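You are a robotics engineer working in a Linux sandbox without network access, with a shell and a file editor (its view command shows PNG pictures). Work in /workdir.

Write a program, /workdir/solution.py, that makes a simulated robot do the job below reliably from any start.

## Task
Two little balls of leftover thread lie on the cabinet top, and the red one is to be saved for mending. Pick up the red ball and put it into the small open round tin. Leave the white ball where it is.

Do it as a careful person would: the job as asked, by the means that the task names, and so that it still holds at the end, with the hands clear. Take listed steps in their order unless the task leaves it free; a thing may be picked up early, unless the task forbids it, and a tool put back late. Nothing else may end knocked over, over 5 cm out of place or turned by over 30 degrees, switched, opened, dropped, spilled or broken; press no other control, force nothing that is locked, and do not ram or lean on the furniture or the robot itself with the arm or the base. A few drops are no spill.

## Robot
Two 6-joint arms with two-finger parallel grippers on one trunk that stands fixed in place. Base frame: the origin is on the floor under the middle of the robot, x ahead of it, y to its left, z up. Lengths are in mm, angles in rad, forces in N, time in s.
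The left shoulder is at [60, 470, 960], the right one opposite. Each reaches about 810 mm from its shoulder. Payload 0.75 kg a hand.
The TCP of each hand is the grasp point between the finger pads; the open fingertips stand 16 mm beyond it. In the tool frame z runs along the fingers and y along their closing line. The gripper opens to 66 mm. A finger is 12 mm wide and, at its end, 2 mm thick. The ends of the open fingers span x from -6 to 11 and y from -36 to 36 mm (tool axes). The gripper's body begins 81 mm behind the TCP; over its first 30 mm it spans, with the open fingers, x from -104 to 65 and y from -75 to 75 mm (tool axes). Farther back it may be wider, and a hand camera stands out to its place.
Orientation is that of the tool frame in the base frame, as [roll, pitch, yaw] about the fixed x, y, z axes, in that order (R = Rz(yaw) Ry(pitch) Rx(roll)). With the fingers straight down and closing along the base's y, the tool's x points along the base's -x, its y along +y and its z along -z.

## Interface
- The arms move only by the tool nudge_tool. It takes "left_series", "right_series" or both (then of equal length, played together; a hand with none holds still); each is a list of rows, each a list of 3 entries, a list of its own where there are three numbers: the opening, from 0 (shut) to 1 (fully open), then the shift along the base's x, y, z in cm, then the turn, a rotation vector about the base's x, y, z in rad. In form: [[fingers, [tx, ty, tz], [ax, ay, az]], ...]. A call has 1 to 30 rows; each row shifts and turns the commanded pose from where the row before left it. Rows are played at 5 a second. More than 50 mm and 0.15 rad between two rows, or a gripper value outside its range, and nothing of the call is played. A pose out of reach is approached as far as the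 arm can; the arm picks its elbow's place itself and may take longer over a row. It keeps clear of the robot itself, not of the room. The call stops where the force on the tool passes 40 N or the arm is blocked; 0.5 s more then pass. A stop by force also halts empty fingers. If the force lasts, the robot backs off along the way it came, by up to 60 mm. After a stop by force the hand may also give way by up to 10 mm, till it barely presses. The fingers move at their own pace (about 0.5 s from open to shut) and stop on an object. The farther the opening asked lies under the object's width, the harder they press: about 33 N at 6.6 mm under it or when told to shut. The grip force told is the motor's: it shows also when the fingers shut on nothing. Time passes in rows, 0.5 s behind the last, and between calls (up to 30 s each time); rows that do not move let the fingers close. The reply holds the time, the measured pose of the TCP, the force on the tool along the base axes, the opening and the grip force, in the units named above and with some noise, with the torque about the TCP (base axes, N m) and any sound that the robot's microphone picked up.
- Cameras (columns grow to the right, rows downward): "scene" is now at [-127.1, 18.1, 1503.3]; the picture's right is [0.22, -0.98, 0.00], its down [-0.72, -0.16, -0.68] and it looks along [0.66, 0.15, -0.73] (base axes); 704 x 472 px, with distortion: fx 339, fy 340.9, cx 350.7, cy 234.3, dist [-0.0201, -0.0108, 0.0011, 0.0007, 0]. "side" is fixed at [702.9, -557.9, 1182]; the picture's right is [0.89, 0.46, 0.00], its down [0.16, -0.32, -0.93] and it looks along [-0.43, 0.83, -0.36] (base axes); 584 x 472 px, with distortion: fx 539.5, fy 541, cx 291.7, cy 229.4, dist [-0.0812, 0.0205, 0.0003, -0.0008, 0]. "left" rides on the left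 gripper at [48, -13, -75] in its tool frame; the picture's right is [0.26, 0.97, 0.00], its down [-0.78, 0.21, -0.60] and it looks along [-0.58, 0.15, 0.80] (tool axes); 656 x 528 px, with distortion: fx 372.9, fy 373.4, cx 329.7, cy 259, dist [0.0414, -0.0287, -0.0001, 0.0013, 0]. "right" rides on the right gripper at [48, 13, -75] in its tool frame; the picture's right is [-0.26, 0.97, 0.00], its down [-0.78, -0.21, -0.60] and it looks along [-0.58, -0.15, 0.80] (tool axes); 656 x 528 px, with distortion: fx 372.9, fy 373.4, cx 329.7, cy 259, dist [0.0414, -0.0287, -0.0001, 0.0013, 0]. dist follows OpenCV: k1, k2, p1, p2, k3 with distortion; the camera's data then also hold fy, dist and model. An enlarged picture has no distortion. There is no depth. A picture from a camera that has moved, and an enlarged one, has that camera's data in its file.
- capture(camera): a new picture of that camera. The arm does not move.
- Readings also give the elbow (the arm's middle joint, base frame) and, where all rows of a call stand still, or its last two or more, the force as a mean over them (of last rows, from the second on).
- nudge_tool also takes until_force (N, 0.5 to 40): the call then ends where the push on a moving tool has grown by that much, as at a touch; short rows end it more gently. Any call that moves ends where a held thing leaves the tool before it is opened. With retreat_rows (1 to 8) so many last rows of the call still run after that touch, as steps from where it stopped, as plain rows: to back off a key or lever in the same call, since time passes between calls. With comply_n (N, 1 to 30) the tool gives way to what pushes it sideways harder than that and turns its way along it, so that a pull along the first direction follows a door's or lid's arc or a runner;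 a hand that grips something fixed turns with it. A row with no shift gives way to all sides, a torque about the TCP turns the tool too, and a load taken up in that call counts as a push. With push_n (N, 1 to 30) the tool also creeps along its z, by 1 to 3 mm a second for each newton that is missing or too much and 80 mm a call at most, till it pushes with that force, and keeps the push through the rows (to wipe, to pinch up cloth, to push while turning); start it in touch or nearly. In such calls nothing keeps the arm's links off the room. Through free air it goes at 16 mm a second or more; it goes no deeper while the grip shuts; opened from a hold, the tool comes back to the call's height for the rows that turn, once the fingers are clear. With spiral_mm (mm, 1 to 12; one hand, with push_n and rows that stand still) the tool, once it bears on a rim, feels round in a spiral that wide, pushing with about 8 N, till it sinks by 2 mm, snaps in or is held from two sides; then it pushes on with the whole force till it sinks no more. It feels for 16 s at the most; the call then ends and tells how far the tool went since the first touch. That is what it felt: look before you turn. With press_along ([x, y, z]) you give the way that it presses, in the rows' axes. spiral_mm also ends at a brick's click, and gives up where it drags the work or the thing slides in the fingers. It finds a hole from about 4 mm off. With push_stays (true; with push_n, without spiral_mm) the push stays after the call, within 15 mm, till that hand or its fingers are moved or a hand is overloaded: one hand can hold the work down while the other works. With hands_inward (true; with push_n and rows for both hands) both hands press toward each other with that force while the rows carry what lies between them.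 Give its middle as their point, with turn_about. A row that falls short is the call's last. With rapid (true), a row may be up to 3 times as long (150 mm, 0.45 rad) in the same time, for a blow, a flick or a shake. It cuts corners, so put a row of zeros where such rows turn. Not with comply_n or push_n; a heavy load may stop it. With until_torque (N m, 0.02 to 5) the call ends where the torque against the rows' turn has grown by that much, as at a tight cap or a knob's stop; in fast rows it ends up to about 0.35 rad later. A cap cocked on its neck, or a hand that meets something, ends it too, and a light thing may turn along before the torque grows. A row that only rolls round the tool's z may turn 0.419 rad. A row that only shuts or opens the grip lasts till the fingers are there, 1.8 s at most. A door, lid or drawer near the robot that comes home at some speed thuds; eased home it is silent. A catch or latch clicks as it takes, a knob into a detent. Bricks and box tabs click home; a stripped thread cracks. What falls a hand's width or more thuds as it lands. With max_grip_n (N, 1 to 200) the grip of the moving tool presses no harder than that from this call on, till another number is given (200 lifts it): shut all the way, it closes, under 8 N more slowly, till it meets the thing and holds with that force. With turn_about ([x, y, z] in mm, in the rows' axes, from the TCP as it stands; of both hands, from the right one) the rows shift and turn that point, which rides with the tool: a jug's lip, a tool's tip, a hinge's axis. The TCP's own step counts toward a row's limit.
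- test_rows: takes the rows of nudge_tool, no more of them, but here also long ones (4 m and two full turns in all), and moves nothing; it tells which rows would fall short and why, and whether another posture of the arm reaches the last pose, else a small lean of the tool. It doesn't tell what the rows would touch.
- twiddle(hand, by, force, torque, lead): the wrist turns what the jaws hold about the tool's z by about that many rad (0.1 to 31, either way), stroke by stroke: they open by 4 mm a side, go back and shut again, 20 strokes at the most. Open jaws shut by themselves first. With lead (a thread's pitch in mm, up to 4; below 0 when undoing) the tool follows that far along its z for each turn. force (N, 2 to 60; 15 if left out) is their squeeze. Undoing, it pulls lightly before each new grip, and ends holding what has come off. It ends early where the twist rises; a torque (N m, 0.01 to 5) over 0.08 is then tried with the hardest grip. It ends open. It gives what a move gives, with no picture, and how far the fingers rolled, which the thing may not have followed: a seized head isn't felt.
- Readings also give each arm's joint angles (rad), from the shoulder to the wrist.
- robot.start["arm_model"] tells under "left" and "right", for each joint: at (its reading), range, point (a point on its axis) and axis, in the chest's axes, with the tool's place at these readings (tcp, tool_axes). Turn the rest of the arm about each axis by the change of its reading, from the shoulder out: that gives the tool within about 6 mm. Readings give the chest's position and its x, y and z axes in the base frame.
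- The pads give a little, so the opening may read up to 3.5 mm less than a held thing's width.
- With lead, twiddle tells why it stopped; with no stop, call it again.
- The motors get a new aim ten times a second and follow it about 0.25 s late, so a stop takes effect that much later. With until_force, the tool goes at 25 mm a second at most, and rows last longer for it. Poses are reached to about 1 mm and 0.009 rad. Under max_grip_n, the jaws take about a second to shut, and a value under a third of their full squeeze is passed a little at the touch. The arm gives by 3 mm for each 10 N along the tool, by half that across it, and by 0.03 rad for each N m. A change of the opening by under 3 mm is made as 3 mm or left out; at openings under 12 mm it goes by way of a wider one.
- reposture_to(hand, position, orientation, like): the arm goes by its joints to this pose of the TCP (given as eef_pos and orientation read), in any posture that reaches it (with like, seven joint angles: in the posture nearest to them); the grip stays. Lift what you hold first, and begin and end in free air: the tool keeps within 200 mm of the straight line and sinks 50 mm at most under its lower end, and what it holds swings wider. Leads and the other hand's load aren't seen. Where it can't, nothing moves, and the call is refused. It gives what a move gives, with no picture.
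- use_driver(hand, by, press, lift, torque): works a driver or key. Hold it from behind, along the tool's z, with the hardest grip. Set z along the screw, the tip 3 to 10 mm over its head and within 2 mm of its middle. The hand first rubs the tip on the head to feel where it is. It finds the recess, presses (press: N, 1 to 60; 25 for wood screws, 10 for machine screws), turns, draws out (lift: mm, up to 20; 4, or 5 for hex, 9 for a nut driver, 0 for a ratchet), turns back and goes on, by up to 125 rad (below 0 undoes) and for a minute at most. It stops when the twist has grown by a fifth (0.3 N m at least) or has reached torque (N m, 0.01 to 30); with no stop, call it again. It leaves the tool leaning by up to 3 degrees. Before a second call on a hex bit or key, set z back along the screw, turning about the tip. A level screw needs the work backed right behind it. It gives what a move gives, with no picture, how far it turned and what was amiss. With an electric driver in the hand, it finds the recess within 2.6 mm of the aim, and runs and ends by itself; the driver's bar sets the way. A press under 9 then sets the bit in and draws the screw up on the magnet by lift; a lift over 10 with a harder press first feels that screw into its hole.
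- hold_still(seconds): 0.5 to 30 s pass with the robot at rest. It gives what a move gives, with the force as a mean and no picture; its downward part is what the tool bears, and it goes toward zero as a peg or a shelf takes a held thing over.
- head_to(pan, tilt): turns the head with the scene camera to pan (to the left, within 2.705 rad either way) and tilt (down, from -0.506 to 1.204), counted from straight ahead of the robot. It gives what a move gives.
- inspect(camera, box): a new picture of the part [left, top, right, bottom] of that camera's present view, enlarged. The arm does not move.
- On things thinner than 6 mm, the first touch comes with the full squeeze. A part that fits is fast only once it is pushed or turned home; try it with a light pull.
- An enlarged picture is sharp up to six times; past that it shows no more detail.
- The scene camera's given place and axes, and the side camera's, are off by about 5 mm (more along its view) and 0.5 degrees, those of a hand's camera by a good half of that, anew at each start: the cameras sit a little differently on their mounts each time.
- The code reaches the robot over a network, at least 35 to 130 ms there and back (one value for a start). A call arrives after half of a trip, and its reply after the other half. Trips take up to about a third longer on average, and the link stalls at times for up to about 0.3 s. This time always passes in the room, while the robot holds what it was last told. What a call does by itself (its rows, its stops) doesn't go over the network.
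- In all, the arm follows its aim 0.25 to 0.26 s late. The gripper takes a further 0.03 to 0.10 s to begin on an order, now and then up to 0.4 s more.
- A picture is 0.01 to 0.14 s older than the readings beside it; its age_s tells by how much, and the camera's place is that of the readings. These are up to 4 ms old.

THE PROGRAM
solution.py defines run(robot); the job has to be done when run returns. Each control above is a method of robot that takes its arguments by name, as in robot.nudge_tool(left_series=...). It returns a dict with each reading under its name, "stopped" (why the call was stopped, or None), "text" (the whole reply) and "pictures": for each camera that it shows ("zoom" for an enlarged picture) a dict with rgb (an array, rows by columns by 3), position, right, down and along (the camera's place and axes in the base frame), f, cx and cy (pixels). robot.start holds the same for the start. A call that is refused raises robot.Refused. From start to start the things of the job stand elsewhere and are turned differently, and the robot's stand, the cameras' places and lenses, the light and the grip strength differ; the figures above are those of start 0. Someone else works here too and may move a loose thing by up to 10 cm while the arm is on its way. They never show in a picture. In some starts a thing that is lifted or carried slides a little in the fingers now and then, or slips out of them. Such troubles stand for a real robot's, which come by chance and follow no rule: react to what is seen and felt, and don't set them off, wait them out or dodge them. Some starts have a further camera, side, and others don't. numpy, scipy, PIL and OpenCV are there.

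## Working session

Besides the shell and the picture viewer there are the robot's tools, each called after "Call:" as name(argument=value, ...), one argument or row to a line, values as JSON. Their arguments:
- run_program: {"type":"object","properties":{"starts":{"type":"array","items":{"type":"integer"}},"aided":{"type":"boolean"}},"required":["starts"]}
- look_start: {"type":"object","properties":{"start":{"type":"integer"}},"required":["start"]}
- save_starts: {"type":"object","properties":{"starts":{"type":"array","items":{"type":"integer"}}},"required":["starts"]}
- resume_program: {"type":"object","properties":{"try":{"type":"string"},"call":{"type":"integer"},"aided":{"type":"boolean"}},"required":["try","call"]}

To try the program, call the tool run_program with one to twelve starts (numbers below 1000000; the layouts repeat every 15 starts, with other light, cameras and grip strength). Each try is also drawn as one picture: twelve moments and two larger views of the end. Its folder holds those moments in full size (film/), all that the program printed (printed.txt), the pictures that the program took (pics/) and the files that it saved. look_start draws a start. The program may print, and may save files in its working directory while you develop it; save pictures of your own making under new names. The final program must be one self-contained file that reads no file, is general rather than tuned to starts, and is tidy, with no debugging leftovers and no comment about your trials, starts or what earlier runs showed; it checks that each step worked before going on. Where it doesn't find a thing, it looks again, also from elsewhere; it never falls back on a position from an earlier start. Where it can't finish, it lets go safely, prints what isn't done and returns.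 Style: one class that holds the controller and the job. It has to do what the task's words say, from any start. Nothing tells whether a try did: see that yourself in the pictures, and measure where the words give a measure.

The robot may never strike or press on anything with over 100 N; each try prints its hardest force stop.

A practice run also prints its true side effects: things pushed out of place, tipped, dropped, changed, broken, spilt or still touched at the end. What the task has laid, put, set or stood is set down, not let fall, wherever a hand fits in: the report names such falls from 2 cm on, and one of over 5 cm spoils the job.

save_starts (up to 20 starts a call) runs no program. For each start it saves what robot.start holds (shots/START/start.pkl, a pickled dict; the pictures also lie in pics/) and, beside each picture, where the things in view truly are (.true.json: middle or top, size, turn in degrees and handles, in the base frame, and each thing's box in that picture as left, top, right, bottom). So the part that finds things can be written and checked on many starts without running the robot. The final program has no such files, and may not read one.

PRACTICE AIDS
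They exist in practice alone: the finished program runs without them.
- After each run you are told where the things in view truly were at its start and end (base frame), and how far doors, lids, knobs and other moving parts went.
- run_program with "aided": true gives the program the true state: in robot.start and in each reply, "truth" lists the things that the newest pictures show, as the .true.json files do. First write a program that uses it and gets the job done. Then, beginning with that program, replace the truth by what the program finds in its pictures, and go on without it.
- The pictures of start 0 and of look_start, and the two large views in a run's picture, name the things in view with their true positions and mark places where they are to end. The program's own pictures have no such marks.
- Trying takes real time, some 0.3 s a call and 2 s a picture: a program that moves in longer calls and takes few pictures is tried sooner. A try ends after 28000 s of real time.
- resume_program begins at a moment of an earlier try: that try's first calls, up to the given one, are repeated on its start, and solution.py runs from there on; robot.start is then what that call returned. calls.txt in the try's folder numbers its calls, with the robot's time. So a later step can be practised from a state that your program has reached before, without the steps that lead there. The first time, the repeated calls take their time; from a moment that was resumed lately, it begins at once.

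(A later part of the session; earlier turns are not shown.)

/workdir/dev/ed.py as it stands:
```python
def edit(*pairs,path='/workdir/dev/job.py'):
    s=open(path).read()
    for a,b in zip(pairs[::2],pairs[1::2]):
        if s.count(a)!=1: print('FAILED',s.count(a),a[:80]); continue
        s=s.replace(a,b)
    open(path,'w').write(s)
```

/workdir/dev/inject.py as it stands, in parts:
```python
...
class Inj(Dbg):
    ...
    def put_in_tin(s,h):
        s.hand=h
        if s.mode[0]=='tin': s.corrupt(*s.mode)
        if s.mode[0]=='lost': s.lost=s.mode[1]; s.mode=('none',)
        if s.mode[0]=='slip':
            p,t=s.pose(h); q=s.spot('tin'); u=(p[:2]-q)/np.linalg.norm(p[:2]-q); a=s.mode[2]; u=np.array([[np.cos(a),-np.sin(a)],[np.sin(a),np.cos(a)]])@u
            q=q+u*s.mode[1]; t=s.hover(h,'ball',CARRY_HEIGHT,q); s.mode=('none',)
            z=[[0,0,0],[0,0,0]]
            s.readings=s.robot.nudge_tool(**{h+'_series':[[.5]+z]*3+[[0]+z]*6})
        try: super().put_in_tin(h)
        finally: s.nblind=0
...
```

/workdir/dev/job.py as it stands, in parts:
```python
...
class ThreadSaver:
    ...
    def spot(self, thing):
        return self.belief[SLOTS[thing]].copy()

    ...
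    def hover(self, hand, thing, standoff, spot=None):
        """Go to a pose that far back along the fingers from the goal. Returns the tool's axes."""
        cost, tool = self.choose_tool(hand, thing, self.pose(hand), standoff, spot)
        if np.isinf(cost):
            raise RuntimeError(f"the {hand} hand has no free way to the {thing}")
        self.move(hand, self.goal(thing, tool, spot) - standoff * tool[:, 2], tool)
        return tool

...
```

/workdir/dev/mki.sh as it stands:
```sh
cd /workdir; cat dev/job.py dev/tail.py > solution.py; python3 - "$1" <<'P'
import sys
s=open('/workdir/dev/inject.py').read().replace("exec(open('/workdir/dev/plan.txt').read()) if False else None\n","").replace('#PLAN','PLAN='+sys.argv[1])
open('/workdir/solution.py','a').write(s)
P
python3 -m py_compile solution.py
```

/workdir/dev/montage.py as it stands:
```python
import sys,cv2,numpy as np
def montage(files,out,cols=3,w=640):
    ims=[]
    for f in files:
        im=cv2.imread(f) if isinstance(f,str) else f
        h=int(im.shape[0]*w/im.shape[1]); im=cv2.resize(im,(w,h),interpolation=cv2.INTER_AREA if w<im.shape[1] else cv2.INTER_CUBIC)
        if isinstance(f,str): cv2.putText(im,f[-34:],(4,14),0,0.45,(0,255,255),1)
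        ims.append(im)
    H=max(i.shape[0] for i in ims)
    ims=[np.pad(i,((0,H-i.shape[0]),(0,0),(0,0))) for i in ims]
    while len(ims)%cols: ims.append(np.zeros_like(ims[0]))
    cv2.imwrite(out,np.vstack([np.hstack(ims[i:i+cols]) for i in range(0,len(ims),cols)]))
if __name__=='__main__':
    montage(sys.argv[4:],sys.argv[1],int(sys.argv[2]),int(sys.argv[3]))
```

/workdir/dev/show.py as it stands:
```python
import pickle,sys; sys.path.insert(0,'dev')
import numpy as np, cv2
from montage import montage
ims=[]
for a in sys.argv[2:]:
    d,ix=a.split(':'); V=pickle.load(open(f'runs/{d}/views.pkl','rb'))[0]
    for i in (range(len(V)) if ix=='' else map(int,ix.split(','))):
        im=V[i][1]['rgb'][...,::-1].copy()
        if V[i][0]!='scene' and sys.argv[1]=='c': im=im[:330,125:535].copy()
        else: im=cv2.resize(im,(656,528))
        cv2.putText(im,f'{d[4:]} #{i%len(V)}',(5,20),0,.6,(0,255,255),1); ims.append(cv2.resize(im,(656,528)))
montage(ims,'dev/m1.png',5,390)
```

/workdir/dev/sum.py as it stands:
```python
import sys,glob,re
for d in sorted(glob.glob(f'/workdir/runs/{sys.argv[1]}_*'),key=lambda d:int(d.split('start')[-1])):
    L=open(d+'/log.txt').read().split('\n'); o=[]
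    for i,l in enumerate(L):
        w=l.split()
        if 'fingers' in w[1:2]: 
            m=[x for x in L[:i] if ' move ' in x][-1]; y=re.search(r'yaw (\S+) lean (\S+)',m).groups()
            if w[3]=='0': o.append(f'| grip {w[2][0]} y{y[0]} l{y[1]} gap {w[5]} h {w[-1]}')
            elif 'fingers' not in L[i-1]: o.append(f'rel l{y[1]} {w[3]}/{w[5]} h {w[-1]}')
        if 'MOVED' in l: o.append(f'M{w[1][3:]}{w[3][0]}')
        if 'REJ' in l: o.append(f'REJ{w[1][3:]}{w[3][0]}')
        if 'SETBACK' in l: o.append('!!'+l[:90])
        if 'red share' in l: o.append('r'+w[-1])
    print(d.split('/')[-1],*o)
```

Call:
run_program(
  starts=[301,315,317,318,319,320,321,322,323,325,326,329],
)

```text
start 301: the program ran to its end; ended at 55 s after 39 calls; force stops 0; side effects: none; picture: runs/015_start301/film.png
truly, at the start (base frame, mm): thread tangle middle [426.0, 54.0, 779.0], turned -162.0 degrees; snap tin top [427.0, 229.0, 776.0], turned -49.0 degrees; thread tangle middle [433.0, -110.0, 779.0], turned -90.0 degrees; snap tin middle [427.0, 229.0, 792.0], turned -49.0 degrees; pattern binder middle [550.0, 460.0, 903.0], turned -90.0 degrees; pattern binder middle [600.0, 460.0, 913.0], turned -90.0 degrees; file box middle [570.0, 460.0, 872.0], turned -90.0 degrees; pattern binder middle [650.0, 460.0, 948.0], turned -90.0 degrees
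truly, at the end (base frame, mm): thread tangle middle [427.0, 231.0, 783.0], turned -168.0 degrees; snap tin top [427.0, 229.0, 776.0], turned -49.0 degrees; snap tin middle [427.0, 229.0, 792.0], turned -49.0 degrees; pattern binder middle [550.0, 460.0, 903.0], turned -90.0 degrees; thread tangle middle [433.0, -110.0, 779.0], turned -90.0 degrees; pattern binder middle [600.0, 460.0, 913.0], turned -90.0 degrees; file box middle [570.0, 460.0, 872.0], turned -90.0 degrees
truly, parts that move: right credenza door turns from 0 (shut) to 105 (open) degrees: 0 at the start, 0 to 0 on the way, 0 at the end
mode ('none',)
Done: the red ball lies in the tin.

start 315: the program ran to its end; ended at 155 s after 101 calls; force stops 0; side effects: none; picture: runs/015_start315/film.png
truly, at the start (base frame, mm): thread tangle middle [562.0, -55.0, 779.0], turned 164.0 degrees; snap tin top [565.0, 150.0, 776.0], turned 10.0 degrees; snap tin middle [565.0, 150.0, 792.0], turned 10.0 degrees; pattern binder middle [550.0, 460.0, 903.0], turned -90.0 degrees; pattern binder middle [600.0, 460.0, 913.0], turned -90.0 degrees
truly, at the end (base frame, mm): thread tangle middle [565.0, 154.0, 783.0], turned -164.0 degrees; snap tin top [565.0, 151.0, 776.0], turned 10.0 degrees; pattern binder middle [550.0, 460.0, 903.0], turned -90.0 degrees; pattern binder middle [600.0, 460.0, 913.0], turned -90.0 degrees; file box middle [570.0, 460.0, 872.0], turned -90.0 degrees
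truly, parts that move: right credenza door turns from 0 (shut) to 105 (open) degrees: 0 at the start, 0 to 0 on the way, 0 at the end
mode ('slip', 70, 0.5)
SETBACK 98.4 the ball has slipped out of the fingers
Done: the red ball lies in the tin.

start 317: the program ran to its end; ended at 64 s after 48 calls; force stops 0; side effects: none; picture: runs/015_start317/film.png
truly, at the start (base frame, mm): thread tangle middle [427.0, -112.0, 779.0], turned 171.0 degrees; snap tin top [505.0, -151.0, 776.0], turned -102.0 degrees; thread tangle middle [580.0, -279.0, 779.0], turned -90.0 degrees; snap tin middle [505.0, -151.0, 792.0], turned -102.0 degrees
truly, at the end (base frame, mm): thread tangle middle [501.0, -155.0, 783.0], turned 100.0 degrees; snap tin top [503.0, -153.0, 776.0], turned -103.0 degrees; pattern binder middle [500.0, 410.0, 903.0], turned -90.0 degrees; pattern binder middle [550.0, 410.0, 913.0], turned -90.0 degrees; file box middle [520.0, 410.0, 872.0], turned -90.0 degrees; pattern binder middle [600.0, 410.0, 948.0], turned -90.0 degrees; snap tin middle [503.0, -153.0, 792.0], turned -103.0 degrees
truly, parts that move: right credenza door turns from 0 (shut) to 105 (open) degrees: 0 at the start, 0 to 0 on the way, 0 at the end
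mode ('tin', 30, 1)
Done: the red ball lies in the tin.

start 318: the program ran to its end; ended at 58 s after 40 calls; force stops 0; side effects: none; picture: runs/015_start318/film.png
truly, at the start (base frame, mm): thread tangle middle [300.0, -155.0, 779.0], turned 39.0 degrees; snap tin top [247.0, 57.0, 776.0], turned 142.0 degrees; snap tin middle [247.0, 57.0, 792.0], turned 142.0 degrees; thread tangle middle [366.0, -110.0, 779.0], turned -90.0 degrees
truly, at the end (base frame, mm): thread tangle middle [244.0, 53.0, 783.0], turned -31.0 degrees; snap tin top [247.0, 57.0, 776.0], turned 142.0 degrees; pattern binder middle [450.0, 460.0, 903.0], turned -90.0 degrees; pattern binder middle [500.0, 460.0, 913.0], turned -90.0 degrees; file box middle [470.0, 460.0, 872.0], turned -90.0 degrees; pattern binder middle [550.0, 460.0, 948.0], turned -90.0 degrees; thread tangle middle [366.0, -110.0, 779.0], turned -90.0 degrees; snap tin middle [247.0, 57.0, 792.0], turned 142.0 degrees
mode ('tin', 15, 1)
Done: the red ball lies in the tin.

start 319: the program ran to its end; ended at 122 s after 83 calls; force stops 0; side effects: none; picture: runs/015_start319/film.png
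truly, at the start (base frame, mm): thread tangle middle [329.0, -99.0, 779.0], turned -116.0 degrees; snap tin top [416.0, -60.0, 776.0], turned -33.0 degrees; snap tin middle [416.0, -60.0, 792.0], turned -33.0 degrees; thread tangle middle [530.0, -222.0, 779.0], turned -90.0 degrees; pattern binder middle [450.0, 410.0, 903.0], turned -90.0 degrees; pattern binder middle [500.0, 410.0, 913.0], turned -90.0 degrees; file box middle [470.0, 410.0, 872.0], turned -90.0 degrees; pattern binder middle [550.0, 410.0, 948.0], turned -90.0 degrees
truly, at the end (base frame, mm): thread tangle middle [423.0, -62.0, 783.0], turned -117.0 degrees; snap tin top [414.0, -54.0, 776.0], turned -35.0 degrees; pattern binder middle [450.0, 410.0, 903.0], turned -90.0 degrees; pattern binder middle [500.0, 410.0, 913.0], turned -90.0 degrees; file box middle [470.0, 410.0, 872.0], turned -90.0 degrees; pattern binder middle [550.0, 410.0, 948.0], turned -90.0 degrees; thread tangle middle [530.0, -222.0, 779.0], turned -90.0 degrees; snap tin middle [414.0, -54.0, 792.0], turned -35.0 degrees
mode ('tin', 30, 2)
SETBACK 38.4 the fingers did not get into the tin
Done: the red ball lies in the tin.

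start 320: the program ran to its end; ended at 61 s after 46 calls; force stops 0; side effects: none; picture: runs/015_start320/film.png
truly, at the start (base frame, mm): thread tangle middle [426.0, -166.0, 779.0], turned -9.0 degrees; snap tin top [432.0, -71.0, 776.0], turned 42.0 degrees; snap tin middle [432.0, -71.0, 792.0], turned 42.0 degrees; thread tangle middle [580.0, -237.0, 779.0], turned -90.0 degrees
truly, at the end (base frame, mm): thread tangle middle [432.0, -74.0, 783.0], turned -43.0 degrees; snap tin top [433.0, -72.0, 776.0], turned 42.0 degrees; pattern binder middle [500.0, 460.0, 903.0], turned -90.0 degrees; pattern binder middle [550.0, 460.0, 913.0], turned -90.0 degrees; file box middle [520.0, 460.0, 872.0], turned -90.0 degrees; pattern binder middle [600.0, 460.0, 948.0], turned -90.0 degrees; snap tin middle [433.0, -72.0, 792.0], turned 42.0 degrees
truly, parts that move: right credenza door turns from 0 (shut) to 105 (open) degrees: 0 at the start, 0 to 0 on the way, 0 at the end
mode ('tin', 30, 1)
Done: the red ball lies in the tin.

start 321: the program ran to its end; ended at 84 s after 56 calls; force stops 0; side effects: none; picture: runs/015_start321/film.png
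truly, at the start (base frame, mm): thread tangle middle [248.0, -11.0, 779.0], turned 110.0 degrees; snap tin top [349.0, -24.0, 776.0], turned 39.0 degrees; thread tangle middle [383.0, -160.0, 779.0], turned -90.0 degrees; snap tin middle [349.0, -24.0, 792.0], turned 39.0 degrees; pattern binder middle [450.0, 410.0, 903.0], turned -90.0 degrees; pattern binder middle [500.0, 410.0, 913.0], turned -90.0 degrees; file box middle [470.0, 410.0, 872.0], turned -90.0 degrees; pattern binder middle [550.0, 410.0, 948.0], turned -90.0 degrees
truly, at the end (base frame, mm): thread tangle middle [346.0, -28.0, 783.0], turned 103.0 degrees; snap tin top [349.0, -24.0, 776.0], turned 39.0 degrees; pattern binder middle [450.0, 410.0, 903.0], turned -90.0 degrees; pattern binder middle [500.0, 410.0, 913.0], turned -90.0 degrees; file box middle [470.0, 410.0, 872.0], turned -90.0 degrees; pattern binder middle [550.0, 410.0, 948.0], turned -90.0 degrees; thread tangle middle [383.0, -160.0, 779.0], turned -90.0 degrees; snap tin middle [349.0, -24.0, 792.0], turned 39.0 degrees
mode ('ball', 25, 3)
SETBACK 30.6 the fingers shut on nothing
Done: the red ball lies in the tin.

start 322: the program ran to its end; ended at 58 s after 37 calls; force stops 0; side effects: none; picture: runs/015_start322/film.png
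truly, at the start (base frame, mm): thread tangle middle [539.0, 108.0, 779.0], turned -13.0 degrees; snap tin top [405.0, 235.0, 776.0], turned -81.0 degrees; pattern binder middle [550.0, 460.0, 903.0], turned -90.0 degrees; pattern binder middle [600.0, 460.0, 913.0], turned -90.0 degrees; pattern binder middle [650.0, 460.0, 948.0], turned -90.0 degrees; file box middle [570.0, 460.0, 872.0], turned -90.0 degrees; snap tin middle [405.0, 235.0, 792.0], turned -81.0 degrees; thread tangle middle [630.0, 18.0, 779.0], turned -90.0 degrees
truly, at the end (base frame, mm): thread tangle middle [406.0, 236.0, 783.0], turned -19.0 degrees; snap tin top [405.0, 235.0, 776.0], turned -80.0 degrees; snap tin middle [405.0, 235.0, 792.0], turned -80.0 degrees; pattern binder middle [550.0, 460.0, 903.0], turned -90.0 degrees; pattern binder middle [600.0, 460.0, 913.0], turned -90.0 degrees; file box middle [570.0, 460.0, 872.0], turned -90.0 degrees
truly, parts that move: right credenza door turns from 0 (shut) to 105 (open) degrees: 0 at the start, 0 to 0 on the way, 0 at the end
mode ('ball', 20, 2)
Done: the red ball lies in the tin.

start 323: the program ran to its end; ended at 62 s after 44 calls; force stops 0; side effects: none; picture: runs/015_start323/film.png
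truly, at the start (base frame, mm): thread tangle middle [297.0, -128.0, 779.0], turned 108.0 degrees; snap tin top [363.0, 103.0, 776.0], turned -158.0 degrees; snap tin middle [363.0, 103.0, 792.0], turned -158.0 degrees; pattern binder middle [500.0, 410.0, 903.0], turned -90.0 degrees; pattern binder middle [550.0, 410.0, 913.0], turned -90.0 degrees; file box middle [520.0, 410.0, 872.0], turned -90.0 degrees; pattern binder middle [600.0, 410.0, 948.0], turned -90.0 degrees; thread tangle middle [533.0, -160.0, 779.0], turned -90.0 degrees
truly, at the end (base frame, mm): thread tangle middle [369.0, 111.0, 783.0], turned 119.0 degrees; snap tin top [363.0, 102.0, 776.0], turned -157.0 degrees; pattern binder middle [500.0, 410.0, 903.0], turned -90.0 degrees; pattern binder middle [550.0, 410.0, 913.0], turned -90.0 degrees; file box middle [520.0, 410.0, 872.0], turned -90.0 degrees; snap tin middle [363.0, 102.0, 792.0], turned -157.0 degrees; pattern binder middle [600.0, 410.0, 948.0], turned -90.0 degrees
truly, parts that move: right credenza door turns from 0 (shut) to 105 (open) degrees: 0 at the start, 0 to 0 on the way, 0 at the end
mode ('tin', 90, 1)
Done: the red ball lies in the tin.

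start 325: the program ran to its end; ended at 60 s after 44 calls; force stops 0; side effects: none; picture: runs/015_start325/film.png
truly, at the start (base frame, mm): thread tangle middle [279.0, -126.0, 779.0], turned -125.0 degrees; snap tin top [387.0, -86.0, 776.0], turned 22.0 degrees; snap tin middle [387.0, -86.0, 792.0], turned 22.0 degrees; thread tangle middle [471.0, -160.0, 779.0], turned -90.0 degrees; pattern binder middle [500.0, 410.0, 903.0], turned -90.0 degrees; pattern binder middle [550.0, 410.0, 913.0], turned -90.0 degrees; file box middle [520.0, 410.0, 872.0], turned -90.0 degrees; pattern binder middle [600.0, 410.0, 948.0], turned -90.0 degrees
truly, at the end (base frame, mm): thread tangle middle [387.0, -83.0, 783.0], turned -72.0 degrees; snap tin top [387.0, -86.0, 776.0], turned 22.0 degrees; pattern binder middle [500.0, 410.0, 903.0], turned -90.0 degrees; pattern binder middle [550.0, 410.0, 913.0], turned -90.0 degrees; file box middle [520.0, 410.0, 872.0], turned -90.0 degrees; pattern binder middle [600.0, 410.0, 948.0], turned -90.0 degrees; snap tin middle [387.0, -86.0, 792.0], turned 22.0 degrees; thread tangle middle [471.0, -160.0, 779.0], turned -90.0 degrees
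truly, parts that move: right credenza door turns from 0 (shut) to 105 (open) degrees: 0 at the start, 0 to 0 on the way, 0 at the end
mode ('ball', 90, 1)
Done: the red ball lies in the tin.

start 326: the program ran to its end; ended at 63 s after 44 calls; force stops 0; side effects: none; picture: runs/015_start326/film.png
truly, at the start (base frame, mm): thread tangle middle [622.0, -150.0, 779.0], turned -90.0 degrees; snap tin top [528.0, -13.0, 776.0], turned -36.0 degrees; snap tin middle [528.0, -13.0, 792.0], turned -36.0 degrees; pattern binder middle [500.0, 360.0, 903.0], turned -90.0 degrees; pattern binder middle [550.0, 360.0, 913.0], turned -90.0 degrees; thread tangle middle [732.0, -210.0, 779.0], turned -90.0 degrees; file box middle [520.0, 360.0, 872.0], turned -90.0 degrees
truly, at the end (base frame, mm): thread tangle middle [536.0, -11.0, 783.0], turned -82.0 degrees; snap tin top [528.0, -15.0, 776.0], turned -37.0 degrees; pattern binder middle [500.0, 360.0, 903.0], turned -90.0 degrees; pattern binder middle [550.0, 360.0, 913.0], turned -90.0 degrees; file box middle [520.0, 360.0, 872.0], turned -90.0 degrees; pattern binder middle [600.0, 360.0, 948.0], turned -90.0 degrees
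mode ('ball', 40, 1)
Done: the red ball lies in the tin.

start 329: the program ran to its end; ended at 61 s after 42 calls; force stops 0; side effects: none; picture: runs/015_start329/film.png
truly, at the start (base frame, mm): thread tangle middle [314.0, -111.0, 779.0], turned -85.0 degrees; snap tin top [479.0, -149.0, 776.0], turned 30.0 degrees; snap tin middle [479.0, -149.0, 792.0], turned 30.0 degrees; thread tangle middle [530.0, -262.0, 779.0], turned -90.0 degrees; pattern binder middle [450.0, 410.0, 903.0], turned -90.0 degrees; pattern binder middle [500.0, 410.0, 913.0], turned -90.0 degrees; file box middle [470.0, 410.0, 872.0], turned -90.0 degrees; pattern binder middle [550.0, 410.0, 948.0], turned -90.0 degrees
truly, at the end (base frame, mm): thread tangle middle [477.0, -150.0, 783.0], turned -82.0 degrees; snap tin top [479.0, -149.0, 776.0], turned 30.0 degrees; pattern binder middle [450.0, 410.0, 903.0], turned -90.0 degrees; pattern binder middle [500.0, 410.0, 913.0], turned -90.0 degrees; file box middle [470.0, 410.0, 872.0], turned -90.0 degrees; pattern binder middle [550.0, 410.0, 948.0], turned -90.0 degrees; snap tin middle [479.0, -149.0, 792.0], turned 30.0 degrees; thread tangle middle [530.0, -262.0, 779.0], turned -90.0 degrees
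truly, parts that move: right credenza door turns from 0 (shut) to 105 (open) degrees: 0 at the start, 0 to 0 on the way, 0 at the end
mode ('tin', 20, 1)
Done: the red ball lies in the tin.
```

```bash
cd /workdir && python3 dev/sum.py 015; sed -n '/inject tin/,/MOVED/p' runs/015_start319/log.txt; echo; sed -n '/inject tin/,$p' runs/015_start317/log.txt; echo; head -8 runs/015_start301/log.txt
```

```text
015_start301 !!  10.4 SETBACK(inject) ('none',) | grip l y-60 l-0 gap 20.9 h 2.2 r1.00 rel l-0 26.9/27.1 h 22.5 r0.00 M#11b
015_start315 !!  10.7 SETBACK(inject) ('slip', 70, 0.5) | grip r y63 l20 gap 22.0 h 5.0 r0.91 rel l-0 49.5/49.0 h 9.5 M#13b | grip l y-68 l3 gap 21.0 h 3.4 r1.00 !!  98.4 SETBACK the ball has slipped out of the fingers M#21b | grip l y-95 l14 gap 19.3 h 7.0 r0.85 rel l6 25.3/25.3 h 21.7 r0.00 M#31b
015_start317 !!  10.0 SETBACK(inject) ('tin', 30, 1) | grip r y108 l-3 gap 20.0 h 1.2 r1.00 M#11t rel l-0 26.0/26.2 h 19.8 r0.00 M#15b
015_start318 !!  10.4 SETBACK(inject) ('tin', 15, 1) | grip r y82 l-3 gap 22.1 h 2.0 r1.00 M#8t rel l-6 26.9/26.6 h 22.5 r0.00 M#11b
015_start319 !!  10.0 SETBACK(inject) ('tin', 30, 2) | grip r y-3 l-0 gap 20.2 h 2.9 r1.00 !!  38.4 SETBACK the fingers did not get into the tin M#10t rel l23 49.5/49.4 h 10.5 M#12b | grip l y5 l-0 gap 22.1 h 3.5 r1.00 rel l17 28.1/22.1 h 19.6 rel l17 28.1/24.9 h 20.8 rel l17 28.1/27.4 h 22.8 r0.00 M#22t M#22b
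015_start320 !!  10.4 SETBACK(inject) ('tin', 30, 1) | grip r y85 l-0 gap 21.3 h 3.2 r0.98 M#11t rel l-0 27.3/27.3 h 22.3 r0.00 M#15b
015_start321 !!  10.5 SETBACK(inject) ('ball', 25, 3) | grip r y13 l-0 gap 0.0 h 1.2 !!  30.6 SETBACK the fingers shut on nothing M#5b | grip r y39 l-6 gap 20.5 h 5.6 r0.95 rel l-0 26.5/26.6 h 22.3 r0.00 M#15b
015_start322 !!  10.4 SETBACK(inject) ('ball', 20, 2) M#4b | grip l y-77 l3 gap 19.6 h 0.9 r1.00 rel l-0 24.8/24.8 h 21.7 r0.00
015_start323 !!  11.1 SETBACK(inject) ('tin', 90, 1) | grip r y38 l-0 gap 21.1 h 2.0 r0.98 M#8t rel l23 27.1/27.0 h 22.6 r0.00 M#12b
015_start325 !!  10.4 SETBACK(inject) ('ball', 90, 1) M#6b | grip r y1 l-3 gap 20.7 h 3.8 r0.99 rel l-0 25.5/26.1 h 22.1 r0.00 M#14b
015_start326 !!  10.8 SETBACK(inject) ('ball', 40, 1) M#4b | grip r y24 l17 gap 20.3 h 1.9 r0.99 rel l23 26.3/26.2 h 25.8 r0.00 M#12b
015_start329 !!  10.3 SETBACK(inject) ('tin', 20, 1) | grip r y22 l-0 gap 21.2 h 4.6 r0.96 M#8t rel l-0 26.2/26.3 h 20.1 r0.00 M#11b
  31.7 inject tin [-17.2  24.6]
  35.2 move r [399.7 -32.2 865.4] yaw 41 lean -0 d 90 err [-1.3  0.1 -2.9] rot 33 gap 19.3 F [-14.4, -16.6, -0.6]
  36.8 move r [399.7 -32.2 841.4] yaw 41 lean -0 d 21 err [-0.2 -1.7 -5.8] rot 8 gap 19.3 F [5.3, 6.0, 4.9]
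  38.4 move r [399.7 -32.2 819.4] yaw 41 lean -0 d 16 err [ 0.5  3.4 12.8] rot 19 gap 19.8 F [3.6, 4.9, 13.1]
  38.4 settled [ 0.5  3.4 20.8]
  38.4 SETBACK the fingers did not get into the tin
  39.9 move r [399.8 -29.2 859.5] yaw 41 lean 1 d 27 err [ -1.2  -1.1 -11.1] rot 19 gap 19.3 F [0.4, 0.3, -8.7]
  41.1 move r [398.6 -30.3 859.4] yaw 41 lean -0 d 11 err [0.5 0.6 0.1] rot 0 gap 19.3 F [0.6, -0.4, -8.7]
  43.0 move r [421.1  52.4 858.6] yaw 31 lean 26 d 85 err [-0.9 -1.5 -0.6] rot 14 gap 19.3 F [-12.3, -21.5, 1.8]
  43.0    see#10 scene tin 48 w step 29.2 MOVED  [416.9 -55.8] top 773.5  

  33.7 inject tin [-12.8 -27.1]
  37.2 move r [ 487.5 -177.8  865.8] yaw 46 lean -0 d 100 err [0.5 0.9 2.1] rot 22 gap 19.1 F [-4.1, -2.3, -5.6]
  38.8 move r [ 487.5 -177.8  841.8] yaw 46 lean -0 d 26 err [-3.4 -0.7 -2.6] rot 15 gap 19.1 F [1.0, 1.5, 5.5]
  41.3 move r [ 484.6 -177.8  899.7] yaw 46 lean -1 d 61 err [ 2.4  1.  -0.2] rot 10 gap 19.1 F [-0.4, 0.9, -9.1]
  41.3    see#11 right tin 17 p step 29.2 MOVED  [ 499.4 -152.1] top 773.8 hd 1.3 
  42.8 move r [ 500.1 -151.5  865.8] yaw 42 lean -0 d 44 err [ 0.6 -2.3  1.6] rot 10 gap 19.1 F [-17.5, -13.1, -0.4]
  42.8    see#12 right tin 29 w step 0.9   [ 500.  -151.5] top 774.1 hd 1.0 
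  44.5 move r [ 500.7 -150.9  842.1] yaw 42 lean -0 d 26 err [-1.3 -0.2 -2.6] rot 6 gap 19.1 F [3.6, 1.6, 5.6]
  44.5    see#13 right tin 28 w step 0.1   [ 500.  -151.4] top 774.6 hd 0.7 
  46.1 move r [ 500.7 -150.8  820.6] yaw 42 lean -0 d 19 err [-2.9 -1.9 -1.9] rot 9 gap 19.1 F [-10.0, -5.4, 4.8]
  47.5 move r [ 500.7 -150.8  812.6] yaw 42 lean -0 d 7 err [3.5 2.2 2.6] rot 15 gap 19.1 F [-17.3, -12.4, 2.1]
  49.8 move r [ 500.7 -150.8  812.6] yaw 42 lean -0 d 6 err [-2.2 -2.2 -2.9] rot 11 gap 19.1 F [21.8, 14.7, -6.2]
  50.8 settled [-1.9 -2.  -3. ]
  52.1 fingers right 26.0 gap 26.2 force 0.1 tip h 19.8
  53.5 fingers right 22.7 gap 22.1 force 0.1 tip h 20.7
  55.4 move r [ 499.1 -152.6  860.5] yaw 42 lean -1 d 49 err [ 2.4  1.8 -0.5] rot 5 gap 22.1 F [2.5, 1.2, -8.5]
  55.4 red share 0.00
  57.6 move r [ 501.7 -150.5  900.5] yaw 42 lean -0 d 40 err [0.3 0.  0.1] rot 1 gap 65.8 F [2.4, -0.1, -6.7]
  58.8 move r [ 500.7 -150.8  922.6] yaw 42 lean -0 d 22 err [1.7 1.4 0.7] rot 2 gap 65.8 F [5.1, 2.7, -6.8]
  58.8    see#15 right tin 48 w step 1.9   [ 499.2 -153.2] top 772.3 hd 0.6 
  58.8    see#15 right ball 1 w step 88.1 MOVED  [ 498.8 -154.3] top 772.3 hd 0.6 nw 112
  62.0 move r [ 245.  -150.3 1040. ] yaw 40 lean -0 d 284 err [0.  2.3 9.6] rot 20 gap 65.8 F [9.3, 14.0, 3.4]
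  64.4 move r [ 230 -330 1080] yaw 40 lean -0 d 185 err [-0.  -0.9  6.3] rot 15 gap 65.8 F [7.9, 8.9, 5.6]

   2.4 move l [ 245.   258.4 1040. ] yaw -40 lean -0 d 93 err [-0.8  1.3  3.1] rot 9 gap 66.0 F [8.8, -10.3, 6.4]
   4.0 move l [ 230  330 1080] yaw -40 lean -0 d 81 err [-0.5 -1.7  1.8] rot 9 gap 66.0 F [9.0, -8.4, 6.1]
   6.5 move r [ 245 -100 1040] yaw 40 lean -0 d 152 err [ 2.5 -0.1 -1.7] rot 9 gap 66.0 F [6.2, 11.0, 0.0]
   9.1 move r [ 230 -330 1080] yaw 40 lean -0 d 234 err [-2.6 -1.7  5.9] rot 13 gap 66.0 F [7.5, 8.8, 4.7]
  10.4    see#1 scene tin 48 w step 480.4   [423.6 226.5] top 773.5  
  10.4    see#1 scene ball 1 w step 423.1   [419.7  53.7] top 773.5  nw 28
  10.4 SETBACK(inject) ('none',)
  13.7 move l [ 245  100 1040] yaw -40 lean -0 d 233 err [  1.5  -0.2 -12.4] rot 34 gap 66.0 F [-7.0, 15.6, -7.5]
```

```bash
cd /workdir && cat runs/015_start315/log.txt | cut -c1-150
```

```text
   2.4 move l [ 245.   166.5 1040. ] yaw -40 lean -0 d 82 err [-1.   2.5  2.1] rot 9 gap 66.0 F [8.8, -13.7, 6.6]
   4.6 move l [ 230  330 1080] yaw -40 lean -0 d 166 err [-0.8 -0.6  3.5] rot 11 gap 66.0 F [7.2, -8.0, 5.6]
   7.0 move r [ 245.  -106.2 1040. ] yaw 40 lean -0 d 93 err [0.1 0.8 1.6] rot 16 gap 66.0 F [8.7, 16.1, 5.3]
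   9.6 move r [ 230 -330 1080] yaw 40 lean -0 d 228 err [-0.2 -2.2  6.2] rot 19 gap 66.0 F [7.7, 8.2, 5.6]
  10.7    see#1 scene tin 46 w step 587.9   [567.5 153.4] top 780.4  
  10.7    see#1 scene ball 1 w step 567.8   [565.7 -48.8] top 780.5  nw 178
  10.7 SETBACK(inject) ('slip', 70, 0.5)
  13.8 move l [ 245  100 1040] yaw -40 lean -0 d 234 err [  1.   -1.8 -10.9] rot 29 gap 66.0 F [-6.6, 15.4, -7.4]
  13.8    see#2 left ball 1 w step 4.2   [564.3 -52.8] top 782.7 hd 14.1 nw 168
  17.3 move l [554.1 156.7 929.9] yaw -32 lean 9 d 327 err [-1.3  0.8 -7.8] rot 18 gap 66.0 F [-6.6, 3.9, 1.0]
  17.3    see#3 left tin 48 w step 3.0   [564.7 151.9] top 772.6 hd 1.5 
  20.9 move l [ 245.   157.6 1040. ] yaw -40 lean -0 d 328 err [ 2.2  0.6 13.2] rot 28 gap 66.0 F [8.9, -13.7, 3.4]
  23.1 move l [ 230  330 1080] yaw -40 lean -0 d 175 err [-2.1  0.1  5.7] rot 14 gap 66.0 F [6.6, -7.7, 5.8]
  25.7 move r [ 245 -100 1040] yaw 40 lean -0 d 237 err [ 0.7  1.4 -7.9] rot 20 gap 66.0 F [-6.7, -14.1, -7.1]
  25.7    see#4 right tin 44 w step 1.8   [566.4 151.3] top 774.2 hd 6.7 
  25.7    see#4 right ball 1 p step 0.2   [564.9 -52.1] top 774.1 hd 6.7 nw 168
  29.7 move r [540.1 -82.8 899.4] yaw 51 lean 20 d 331 err [-3.1 -0.5 -7.9] rot 19 gap 66.0 F [-20.5, -14.6, -0.4]
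  29.7    see#5 right ball 1 w step 6.8   [558.2 -50.6] top 773.8 hd 6.0 nw 179
  31.4 move r [547.3 -72.1 856.8] yaw 63 lean 20 d 41 err [-2.  -2.7 -2.1] rot 10 gap 66.0 F [-22.0, -16.1, -0.8]
  31.4    see#6 right tin 21 p step 1.0   [563.6 153.5] top 772.6 hd 3.3 
  31.4    see#6 right ball 1 w step 0.8   [559.3 -50.2] top 772.5 hd 2.7 nw 1
  33.6 move r [554.2 -60.4 820.7] yaw 63 lean 20 d 40 err [-0.  -0.7 -1.2] rot 5 gap 66.0 F [-19.9, -17.7, 3.0]
  33.6    see#7 right ball 1 w step 0.4   [559.4 -49.9] top 772.7 hd 2.1 nw 0
  35.7 move r [557.4 -53.9 800. ] yaw 63 lean 20 d 21 err [ 0.6 -1.3 -0.7] rot 2 gap 50.0 F [-24.0, -19.1, 3.1]
  37.1 move r [558.6 -51.5 792.5] yaw 63 lean 20 d 8 err [-0.7 -0.5  1.2] rot 3 gap 50.0 F [-6.8, -6.7, 4.4]
  38.1 settled [-0.6 -0.4  1.2]
  41.1 fingers right 0 gap 22.0 force 3.7 tip h 5.0
  43.2 move r [547.1 -73.1 858.8] yaw 63 lean 20 d 69 err [ 0.4  3.5 -3.1] rot 4 gap 22.0 F [21.7, 18.8, -3.9]
  43.2 red share 0.91
  45.6 move r [380.4 -16.7 862.7] yaw 83 lean -0 d 175 err [ 1.9 -0.7  5.1] rot 4 gap 22.0 F [-12.8, -21.1, -1.6]
  45.6    see#11 scene tin 42 w step 0.1   [563.4 153.2] top 772.5  
  47.2 move r [380.4 -16.7 862.5] yaw 83 lean -0 d 6 err [-0.7 -1.2 -1.5] rot 2 gap 22.0 F [3.2, 4.9, 4.5]
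  49.8 move r [380.4 -16.7 802.5] yaw 83 lean -0 d 58 err [-1.3 -1.5  3. ] rot 2 gap 22.0 F [1.8, 3.4, 5.0]
  51.4 move r [380.4 -16.7 794.5] yaw 83 lean -0 d 11 err [0.1 2.  3.6] rot 7 gap 22.1 F [-13.8, -19.4, 5.9]
  52.4 settled [0.4 2.4 3.5]
  54.0 fingers right 49.5 gap 49.0 force 0.0 tip h 9.5
  56.8 move r [380.6 -15.2 898.5] yaw 83 lean 1 d 100 err [ 1.7  0.4 -2.3] rot 3 gap 49.0 F [-0.1, 0.2, -7.9]
  59.4 move r [ 245 -100 1040] yaw 40 lean -0 d 216 err [3.  4.4 8.6] rot 27 gap 66.0 F [7.9, 16.3, 3.7]
  62.0 move r [ 230 -330 1080] yaw 40 lean -0 d 237 err [-1.2 -2.8  5.1] rot 16 gap 66.0 F [7.5, 8.5, 4.3]
  63.1    see#13 scene tin 48 w step 0.0   [563.4 153.2] top 772.6  
  63.1    see#13 scene ball 1 w step 179.1 MOVED  [382.9 -20. ] top 772.6  nw 20
  66.1 move l [ 245  100 1040] yaw -40 lean -0 d 237 err [  3.1  -2.6 -11.4] rot 33 gap 66.0 F [-6.1, 15.6, -7.5]
  66.1    see#14 left ball 1 w step 0.8   [382.1 -19.8] top 772.3 hd 2.8 nw 20
  69.8 move l [555.9 159.2 919.9] yaw -38 lean 6 d 332 err [-4.5  1.6 -9.4] rot 18 gap 66.0 F [-23.3, 15.0, -3.2]
  69.8    see#15 left tin 48 w step 0.6   [563.5 153.2] top 772.0 hd 1.0 
  73.0 move l [379.  -12.1 902.2] yaw -68 lean 6 d 244 err [3.5 4.2 2.4] rot 8 gap 66.0 F [-16.1, 24.1, -3.5]
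  73.0    see#16 left ball 1 w step 2.6   [383.5 -22.8] top 770.1 hd 1.0 nw 19
  74.7 move l [383.2 -22.2 855.4] yaw -68 lean 3 d 49 err [-2.9 -0.5 -1.6] rot 5 gap 66.0 F [-14.7, 24.5, -1.7]
  74.7    see#17 left ball 1 w step 1.1   [383.8 -23.8] top 769.6 hd 1.0 nw 22
  76.7 move l [384.2 -25.  817.9] yaw -68 lean 3 d 35 err [-1.3 -0.3  1.5] rot 1 gap 66.0 F [3.3, -4.7, 4.9]
  76.7    see#18 left ball 1 w step 0.6   [383.9 -24.4] top 769.5 hd 0.9 nw 20
  78.6 move l [384.7 -26.5 797. ] yaw -68 lean 3 d 22 err [ 0.  -0.1  0.2] rot 2 gap 50.0 F [-14.4, 23.5, 2.6]
  80.2 move l [384.9 -26.8 789. ] yaw -68 lean 3 d 8 err [-0.9  2.2 -1.7] rot 6 gap 50.0 F [-4.6, 7.7, 3.8]
  82.3 move l [384.9 -26.8 789. ] yaw -68 lean 3 d 4 err [-0.3  1.  -2.7] rot 5 gap 49.8 F [12.4, -19.7, 10.8]
  83.3 settled [-0.4  1.  -1.4]
  86.8 fingers left 0 gap 21.0 force 4.1 tip h 3.4
  89.0 move l [383.6 -22.8 855.6] yaw -68 lean 3 d 67 err [ 0.8 -1.3 -3.5] rot 4 gap 21.0 F [-1.2, 2.3, -7.5]
  89.0 red share 1.00
  91.5 move l [542.4 101.9 858.9] yaw -84 lean 14 d 202 err [-1.  -1.1 -1.4] rot 21 gap 21.0 F [-10.2, 5.9, 2.1]
  98.4 move l [562.3 153.8 861.4] yaw -44 lean 6 d 57 err [ 0.1 -0.8  2.3] rot 24 gap 0.0 F [-26.7, 16.5, -1.5]
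  98.4 SETBACK the ball has slipped out of the fingers
 100.0 move l [559.9 154.5 895.7] yaw -44 lean 5 d 32 err [ 1.9 -1.1  0.8] rot 5 gap 0.0 F [-1.8, 0.5, -7.3]
 103.3 move l [ 245.   153.4 1040. ] yaw -40 lean -0 d 348 err [ 0.8 -1.4 13. ] rot 26 gap 66.0 F [7.7, -13.4, 4.1]
 105.7 move l [ 230  330 1080] yaw -40 lean -0 d 181 err [0.3 0.2 6.3] rot 12 gap 66.0 F [8.0, -7.9, 5.5]
 106.8    see#21 scene tin 47 w step 0.0   [564.8 151.3] top 769.4  
 106.8    see#21 scene ball 1 w step 196.5 MOVED  [541.5  93. ] top 769.4  nw 163
 109.9 move l [ 245  100 1040] yaw -40 lean -0 d 235 err [  1.9   0.5 -11.7] rot 30 gap 66.0 F [-7.0, 14.7, -7.2]
 109.9    see#22 left ball 1 w step 0.8   [541.2  92.2] top 769.3 hd 2.2 nw 165
 113.6 move l [553.5 159.9 916.5] yaw -38 lean 9 d 332 err [-2.4 -0.1 -6.7] rot 20 gap 66.0 F [-5.3, 3.4, 2.2]
 113.6    see#23 left tin 48 w step 0.1   [564.8 151.2] top 768.8 hd 0.7 
 113.6    see#23 left ball 1 w step 0.3   [541.2  92.5] top 768.7 hd 0.7 nw 159
 116.2 move l [534.8 112.8 897.8] yaw -72 lean 11 d 51 err [-0.3  1.7 -0.6] rot 21 gap 66.0 F [-23.4, 16.8, -3.6]
 116.2    see#24 left tin 28 w step 0.1   [564.6 151.1] top 768.2 hd 0.6 
 116.2    see#24 left ball 1 w step 0.1   [541.1  92.6] top 768.2 hd 0.6 nw 160
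 118.5 move l [542.7 108.8 852.8] yaw -95 lean 14 d 45 err [-2.2 -0.2  0.2] rot 18 gap 66.0 F [-26.3, 16.5, -1.1]
 118.5    see#25 left tin 21 p step 0.0   [564.6 151.1] top 768.2 hd 0.6 
 118.5    see#25 left ball 1 w step 0.2   [541.1  92.4] top 768.1 hd 0.6 nw 158
 120.6 move l [541.8  99.5 816.8] yaw -95 lean 14 d 37 err [ 2.  -0.2  2.6] rot 16 gap 66.0 F [-8.2, 5.0, 4.0]
 120.6    see#26 left tin 20 p step 0.0   [564.7 151.1] top 768.1 hd 0.6 
 120.6    see#26 left ball 1 w step 0.1   [541.   92.5] top 768.2 hd 0.6 nw 157
 123.3 move l [541.2  94.6 796.9] yaw -95 lean 14 d 23 err [-1.6  2.1 -3.5] rot 7 gap 51.1 F [-25.7, 19.7, 2.3]
 124.7 move l [541.1  92.7 789.2] yaw -95 lean 14 d 6 err [-0.9 -1.2  0.8] rot 5 gap 51.1 F [-9.4, 6.3, 3.7]
 125.7 settled [-2.3 -1.7  1.6]
 129.6 fingers left 0 gap 19.3 force 4.5 tip h 7.0
 131.8 move l [541.6 106.9 854.5] yaw -95 lean 14 d 65 err [ 1.7 -1.2 -3.4] rot 11 gap 19.3 F [-2.9, 1.1, -8.1]
 131.8 red share 0.85
 134.7 move l [562.1 153.6 860.2] yaw -44 lean 6 d 52 err [0.2 0.6 2.8] rot 33 gap 19.3 F [-6.9, 3.9, 2.0]
 134.7    see#28 left tin 29 w step 0.3   [564.5 151.4] top 768.3 hd 0.5 
 136.5 move l [563.6 152.2 836.4] yaw -44 lean 6 d 27 err [-2.   0.2 -1. ] rot 6 gap 19.3 F [5.8, -4.0, 6.0]
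 136.5    see#29 left tin 26 w step 0.1   [564.4 151.4] top 767.7 hd 0.5 
 138.3 move l [565.1 150.6 813.9] yaw -44 lean 6 d 21 err [ 0.3  1.1 -2.1] rot 5 gap 19.3 F [-6.6, 1.8, 3.8]
 139.7 move l [565.7 150.1 805.9] yaw -44 lean 6 d 6 err [1.1 0.4 1.2] rot 6 gap 19.3 F [-19.1, 13.9, 2.4]
 140.6 settled [0.7 0.4 1.4]
 142.2 fingers left 25.3 gap 25.3 force 0.1 tip h 21.7
 143.6 fingers left 21.8 gap 21.4 force 0.0 tip h 21.7
 145.6 move l [562.3 154.1 854. ] yaw -44 lean 6 d 49 err [ 1.2 -2.   2.5] rot 10 gap 21.4 F [2.4, -2.8, -7.8]
 145.6 red share 0.00
 147.7 move l [560.5 154.9 894. ] yaw -44 lean 6 d 38 err [ 1.1 -0.4  0.1] rot 4 gap 66.0 F [-0.2, -0.9, -7.6]
 148.9 move l [554.1 161.1 914.9] yaw -44 lean 9 d 23 err [1.1 0.2 0.4] rot 8 gap 66.0 F [26.5, -18.6, 1.3]
 148.9    see#31 left tin 48 w step 0.7   [564.7 152. ] top 765.9 hd 0.5 
 148.9    see#31 left ball 1 w step 67.2 MOVED  [565.2 155.3] top 765.9 hd 0.5 nw 26
 152.6 move l [ 245.   161.5 1040. ] yaw -40 lean -0 d 335 err [ 1.9 -2.  13.2] rot 25 gap 66.0 F [8.2, -13.3, 4.2]
 154.8 move l [ 230  330 1080] yaw -40 lean -0 d 173 err [-3.1  2.   4.8] rot 17 gap 66.0 F [7.0, -6.9, 6.0]
```

```bash
cd /workdir && python3 - <<'P'
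import sys; sys.path.insert(0,'dev')
from ed import edit
edit('''        if s.mode[0]=='slip':''','''        if s.mode[0]=='drop':
            s.insertion=18; t=s.hover(h,'tin',s.mode[1],s.spot('tin')+s.mode[2]); s.mode=('none',); z=[[0,0,0],[0,0,0]]
            s.readings=s.robot.nudge_tool(**{h+'_series':[[.5]+z]*3+[[0]+z]*6})
        if s.mode[0]=='slip':''',path='/workdir/dev/inject.py')
P
sh dev/mki.sh "{4:('drop',54,(0,0)),5:('drop',30,(0,0)),10:('drop',54,(28,0)),14:('drop',54,(0,36))}"
```

```text
(no output)
```

Call:
run_program(
  starts=[334,335,340,344],
)

```text
start 334: the program ran to its end; ended at 60 s after 38 calls; force stops 0; side effects: none; picture: runs/016_start334/film.png
truly, at the start (base frame, mm): thread tangle middle [329.0, -99.0, 779.0], turned -116.0 degrees; snap tin top [416.0, -60.0, 776.0], turned -33.0 degrees; snap tin middle [416.0, -60.0, 792.0], turned -33.0 degrees; thread tangle middle [530.0, -222.0, 779.0], turned -90.0 degrees; pattern binder middle [450.0, 410.0, 903.0], turned -90.0 degrees; pattern binder middle [500.0, 410.0, 913.0], turned -90.0 degrees
truly, at the end (base frame, mm): thread tangle middle [414.0, -63.0, 783.0], turned -76.0 degrees; snap tin top [416.0, -60.0, 776.0], turned -33.0 degrees; pattern binder middle [450.0, 410.0, 903.0], turned -90.0 degrees; pattern binder middle [500.0, 410.0, 913.0], turned -90.0 degrees; file box middle [470.0, 410.0, 872.0], turned -90.0 degrees; pattern binder middle [550.0, 410.0, 948.0], turned -90.0 degrees; thread tangle middle [530.0, -222.0, 779.0], turned -90.0 degrees; snap tin middle [416.0, -60.0, 792.0], turned -33.0 degrees
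mode ('drop', 54, (0, 0))
SETBACK 40.7 the ball has slipped out of the fingers
Done: the red ball lies in the tin.

start 335: the program ran to its end; ended at 60 s after 38 calls; force stops 0; side effects: none; picture: runs/016_start335/film.png
truly, at the start (base frame, mm): thread tangle middle [426.0, -166.0, 779.0], turned -9.0 degrees; snap tin top [432.0, -71.0, 776.0], turned 42.0 degrees; snap tin middle [432.0, -71.0, 792.0], turned 42.0 degrees; thread tangle middle [580.0, -237.0, 779.0], turned -90.0 degrees
truly, at the end (base frame, mm): thread tangle middle [429.0, -77.0, 783.0], turned -36.0 degrees; snap tin top [432.0, -71.0, 776.0], turned 42.0 degrees; pattern binder middle [500.0, 460.0, 903.0], turned -90.0 degrees; pattern binder middle [550.0, 460.0, 913.0], turned -90.0 degrees; file box middle [520.0, 460.0, 872.0], turned -90.0 degrees; pattern binder middle [600.0, 460.0, 948.0], turned -90.0 degrees
truly, parts that move: right credenza door turns from 0 (shut) to 105 (open) degrees: 0 at the start, 0 to 0 on the way, 0 at the end
mode ('drop', 30, (0, 0))
SETBACK 40.5 the ball has slipped out of the fingers
Done: the red ball lies in the tin.

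start 340: the program ran to its end; ended at 61 s after 40 calls; force stops 0; side effects: none; picture: runs/016_start340/film.png
truly, at the start (base frame, mm): thread tangle middle [279.0, -126.0, 779.0], turned -125.0 degrees; snap tin top [387.0, -86.0, 776.0], turned 22.0 degrees; snap tin middle [387.0, -86.0, 792.0], turned 22.0 degrees; thread tangle middle [471.0, -160.0, 779.0], turned -90.0 degrees; pattern binder middle [500.0, 410.0, 903.0], turned -90.0 degrees
truly, at the end (base frame, mm): thread tangle middle [411.0, -89.0, 819.0], turned -85.0 degrees; snap tin top [387.0, -86.0, 776.0], turned 22.0 degrees; pattern binder middle [500.0, 410.0, 903.0], turned -90.0 degrees; pattern binder middle [550.0, 410.0, 913.0], turned -90.0 degrees; file box middle [520.0, 410.0, 872.0], turned -90.0 degrees; pattern binder middle [600.0, 410.0, 948.0], turned -90.0 degrees; snap tin middle [387.0, -86.0, 792.0], turned 22.0 degrees; thread tangle middle [471.0, -160.0, 779.0], turned -90.0 degrees
truly, parts that move: right credenza door turns from 0 (shut) to 105 (open) degrees: 0 at the start, 0 to 0 on the way, 0 at the end
mode ('drop', 54, (28, 0))
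SETBACK 43.0 the ball has slipped out of the fingers
Done: the red ball lies in the tin.

start 344: the program ran to its end; ended at 94 s after 64 calls; force stops 0; side effects: none; picture: runs/016_start344/film.png
truly, at the start (base frame, mm): thread tangle middle [314.0, -111.0, 779.0], turned -85.0 degrees; snap tin top [479.0, -149.0, 776.0], turned 30.0 degrees; snap tin middle [479.0, -149.0, 792.0], turned 30.0 degrees; thread tangle middle [530.0, -262.0, 779.0], turned -90.0 degrees; pattern binder middle [450.0, 410.0, 903.0], turned -90.0 degrees; pattern binder middle [500.0, 410.0, 913.0], turned -90.0 degrees; file box middle [470.0, 410.0, 872.0], turned -90.0 degrees; pattern binder middle [550.0, 410.0, 948.0], turned -90.0 degrees
truly, at the end (base frame, mm): thread tangle middle [479.0, -152.0, 783.0], turned 2.0 degrees; snap tin top [479.0, -149.0, 776.0], turned 30.0 degrees; pattern binder middle [450.0, 410.0, 903.0], turned -90.0 degrees; pattern binder middle [500.0, 410.0, 913.0], turned -90.0 degrees; file box middle [470.0, 410.0, 872.0], turned -90.0 degrees; pattern binder middle [550.0, 410.0, 948.0], turned -90.0 degrees; snap tin middle [479.0, -149.0, 792.0], turned 30.0 degrees; thread tangle middle [530.0, -262.0, 779.0], turned -90.0 degrees
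mode ('drop', 54, (0, 36))
SETBACK 40.4 the ball has slipped out of the fingers
Done: the red ball lies in the tin.
```

```bash
cd /workdir && tail -22 runs/016_start340/log.txt | cut -c1-150; python3 dev/show.py f 016_start340:8,9,10,11 016_start334:11
```

```text
  26.4 move r [ 278.  -127.2  793.6] yaw 1 lean -3 d 9 err [-0.9 -0.  -2.1] rot 3 gap 50.0 F [-0.3, -0.3, 4.0]
  28.5 move r [ 278.  -127.2  793.6] yaw 1 lean -3 d 4 err [1.6 3.8 3.7] rot 14 gap 50.0 F [-1.4, -1.7, -7.8]
  29.4 settled [2.8 3.6 3.4]
  33.1 fingers right 0 gap 18.7 force 4.5 tip h 7.1
  35.2 move r [ 283.3 -125.   860.1] yaw 1 lean -3 d 63 err [0.9 1.3 0.7] rot 3 gap 18.5 F [-2.5, -1.7, -8.8]
  35.2 red share 0.89
  37.5 move r [411.3 -87.7 866.2] yaw 36 lean -0 d 132 err [-1.1 -0.4 -9. ] rot 29 gap 18.5 F [-17.2, -17.1, -0.1]
  43.0 move r [383.2 -87.7 866.2] yaw 38 lean -0 d 30 err [-0.1  0.5  3.7] rot 4 gap 0.0 F [15.9, 17.2, -1.7]
  43.0 SETBACK the ball has slipped out of the fingers
  44.6 move r [383.  -87.3 900.2] yaw 38 lean 0 d 30 err [-0.5 -0.7 -1.2] rot 3 gap 0.0 F [-0.8, -3.2, -8.8]
  47.0 move r [ 245 -100 1040] yaw 40 lean -0 d 197 err [2.8 4.5 4.8] rot 5 gap 65.9 F [0.6, -2.0, -9.3]
  49.5 move r [ 230 -330 1080] yaw 40 lean -0 d 238 err [-1.1  1.1  9.4] rot 25 gap 65.9 F [8.0, 7.6, 6.5]
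  50.6    see#9 scene tin 41 w step 0.9   [381.8 -87.6] top 774.4  
  50.6    see#9 scene ball 1 w step 165.6 MOVED  [436.1 -96.5] top 774.4  nw 101
  53.6 move r [ 245 -100 1040] yaw 40 lean -0 d 236 err [  0.9   0.1 -12.6] rot 28 gap 65.9 F [-8.3, -17.1, -7.8]
  53.6    see#10 right tin 41 w step 0.4   [381.4 -87.8] top 774.3 hd 0.6 
  53.6    see#10 right ball 1 w step 5.8   [435.1 -90.9] top 774.1 hd 0.6 nw 105
  56.1 move r [384.  -88.5 922.1] yaw 44 lean -0 d 173 err [-1.7 -3.3 -2.5] rot 10 gap 65.9 F [-13.8, -16.0, -1.6]
  56.1    see#11 right tin 40 w step 0.1   [383.4 -89.1] top 774.0 hd 0.3 
  56.1    see#11 right ball 1 w step 14.5 MOVED  [421.1 -87.4] top 774.0 hd 0.3 nw 104
  58.7 move r [ 245 -100 1040] yaw 40 lean -0 d 183 err [1.9 2.6 8.4] rot 15 gap 65.9 F [0.3, -0.7, -9.7]
  61.3 move r [ 230 -330 1080] yaw 40 lean -0 d 235 err [-2.3 -0.5  5. ] rot 22 gap 65.9 F [8.4, 8.5, 5.2]
```

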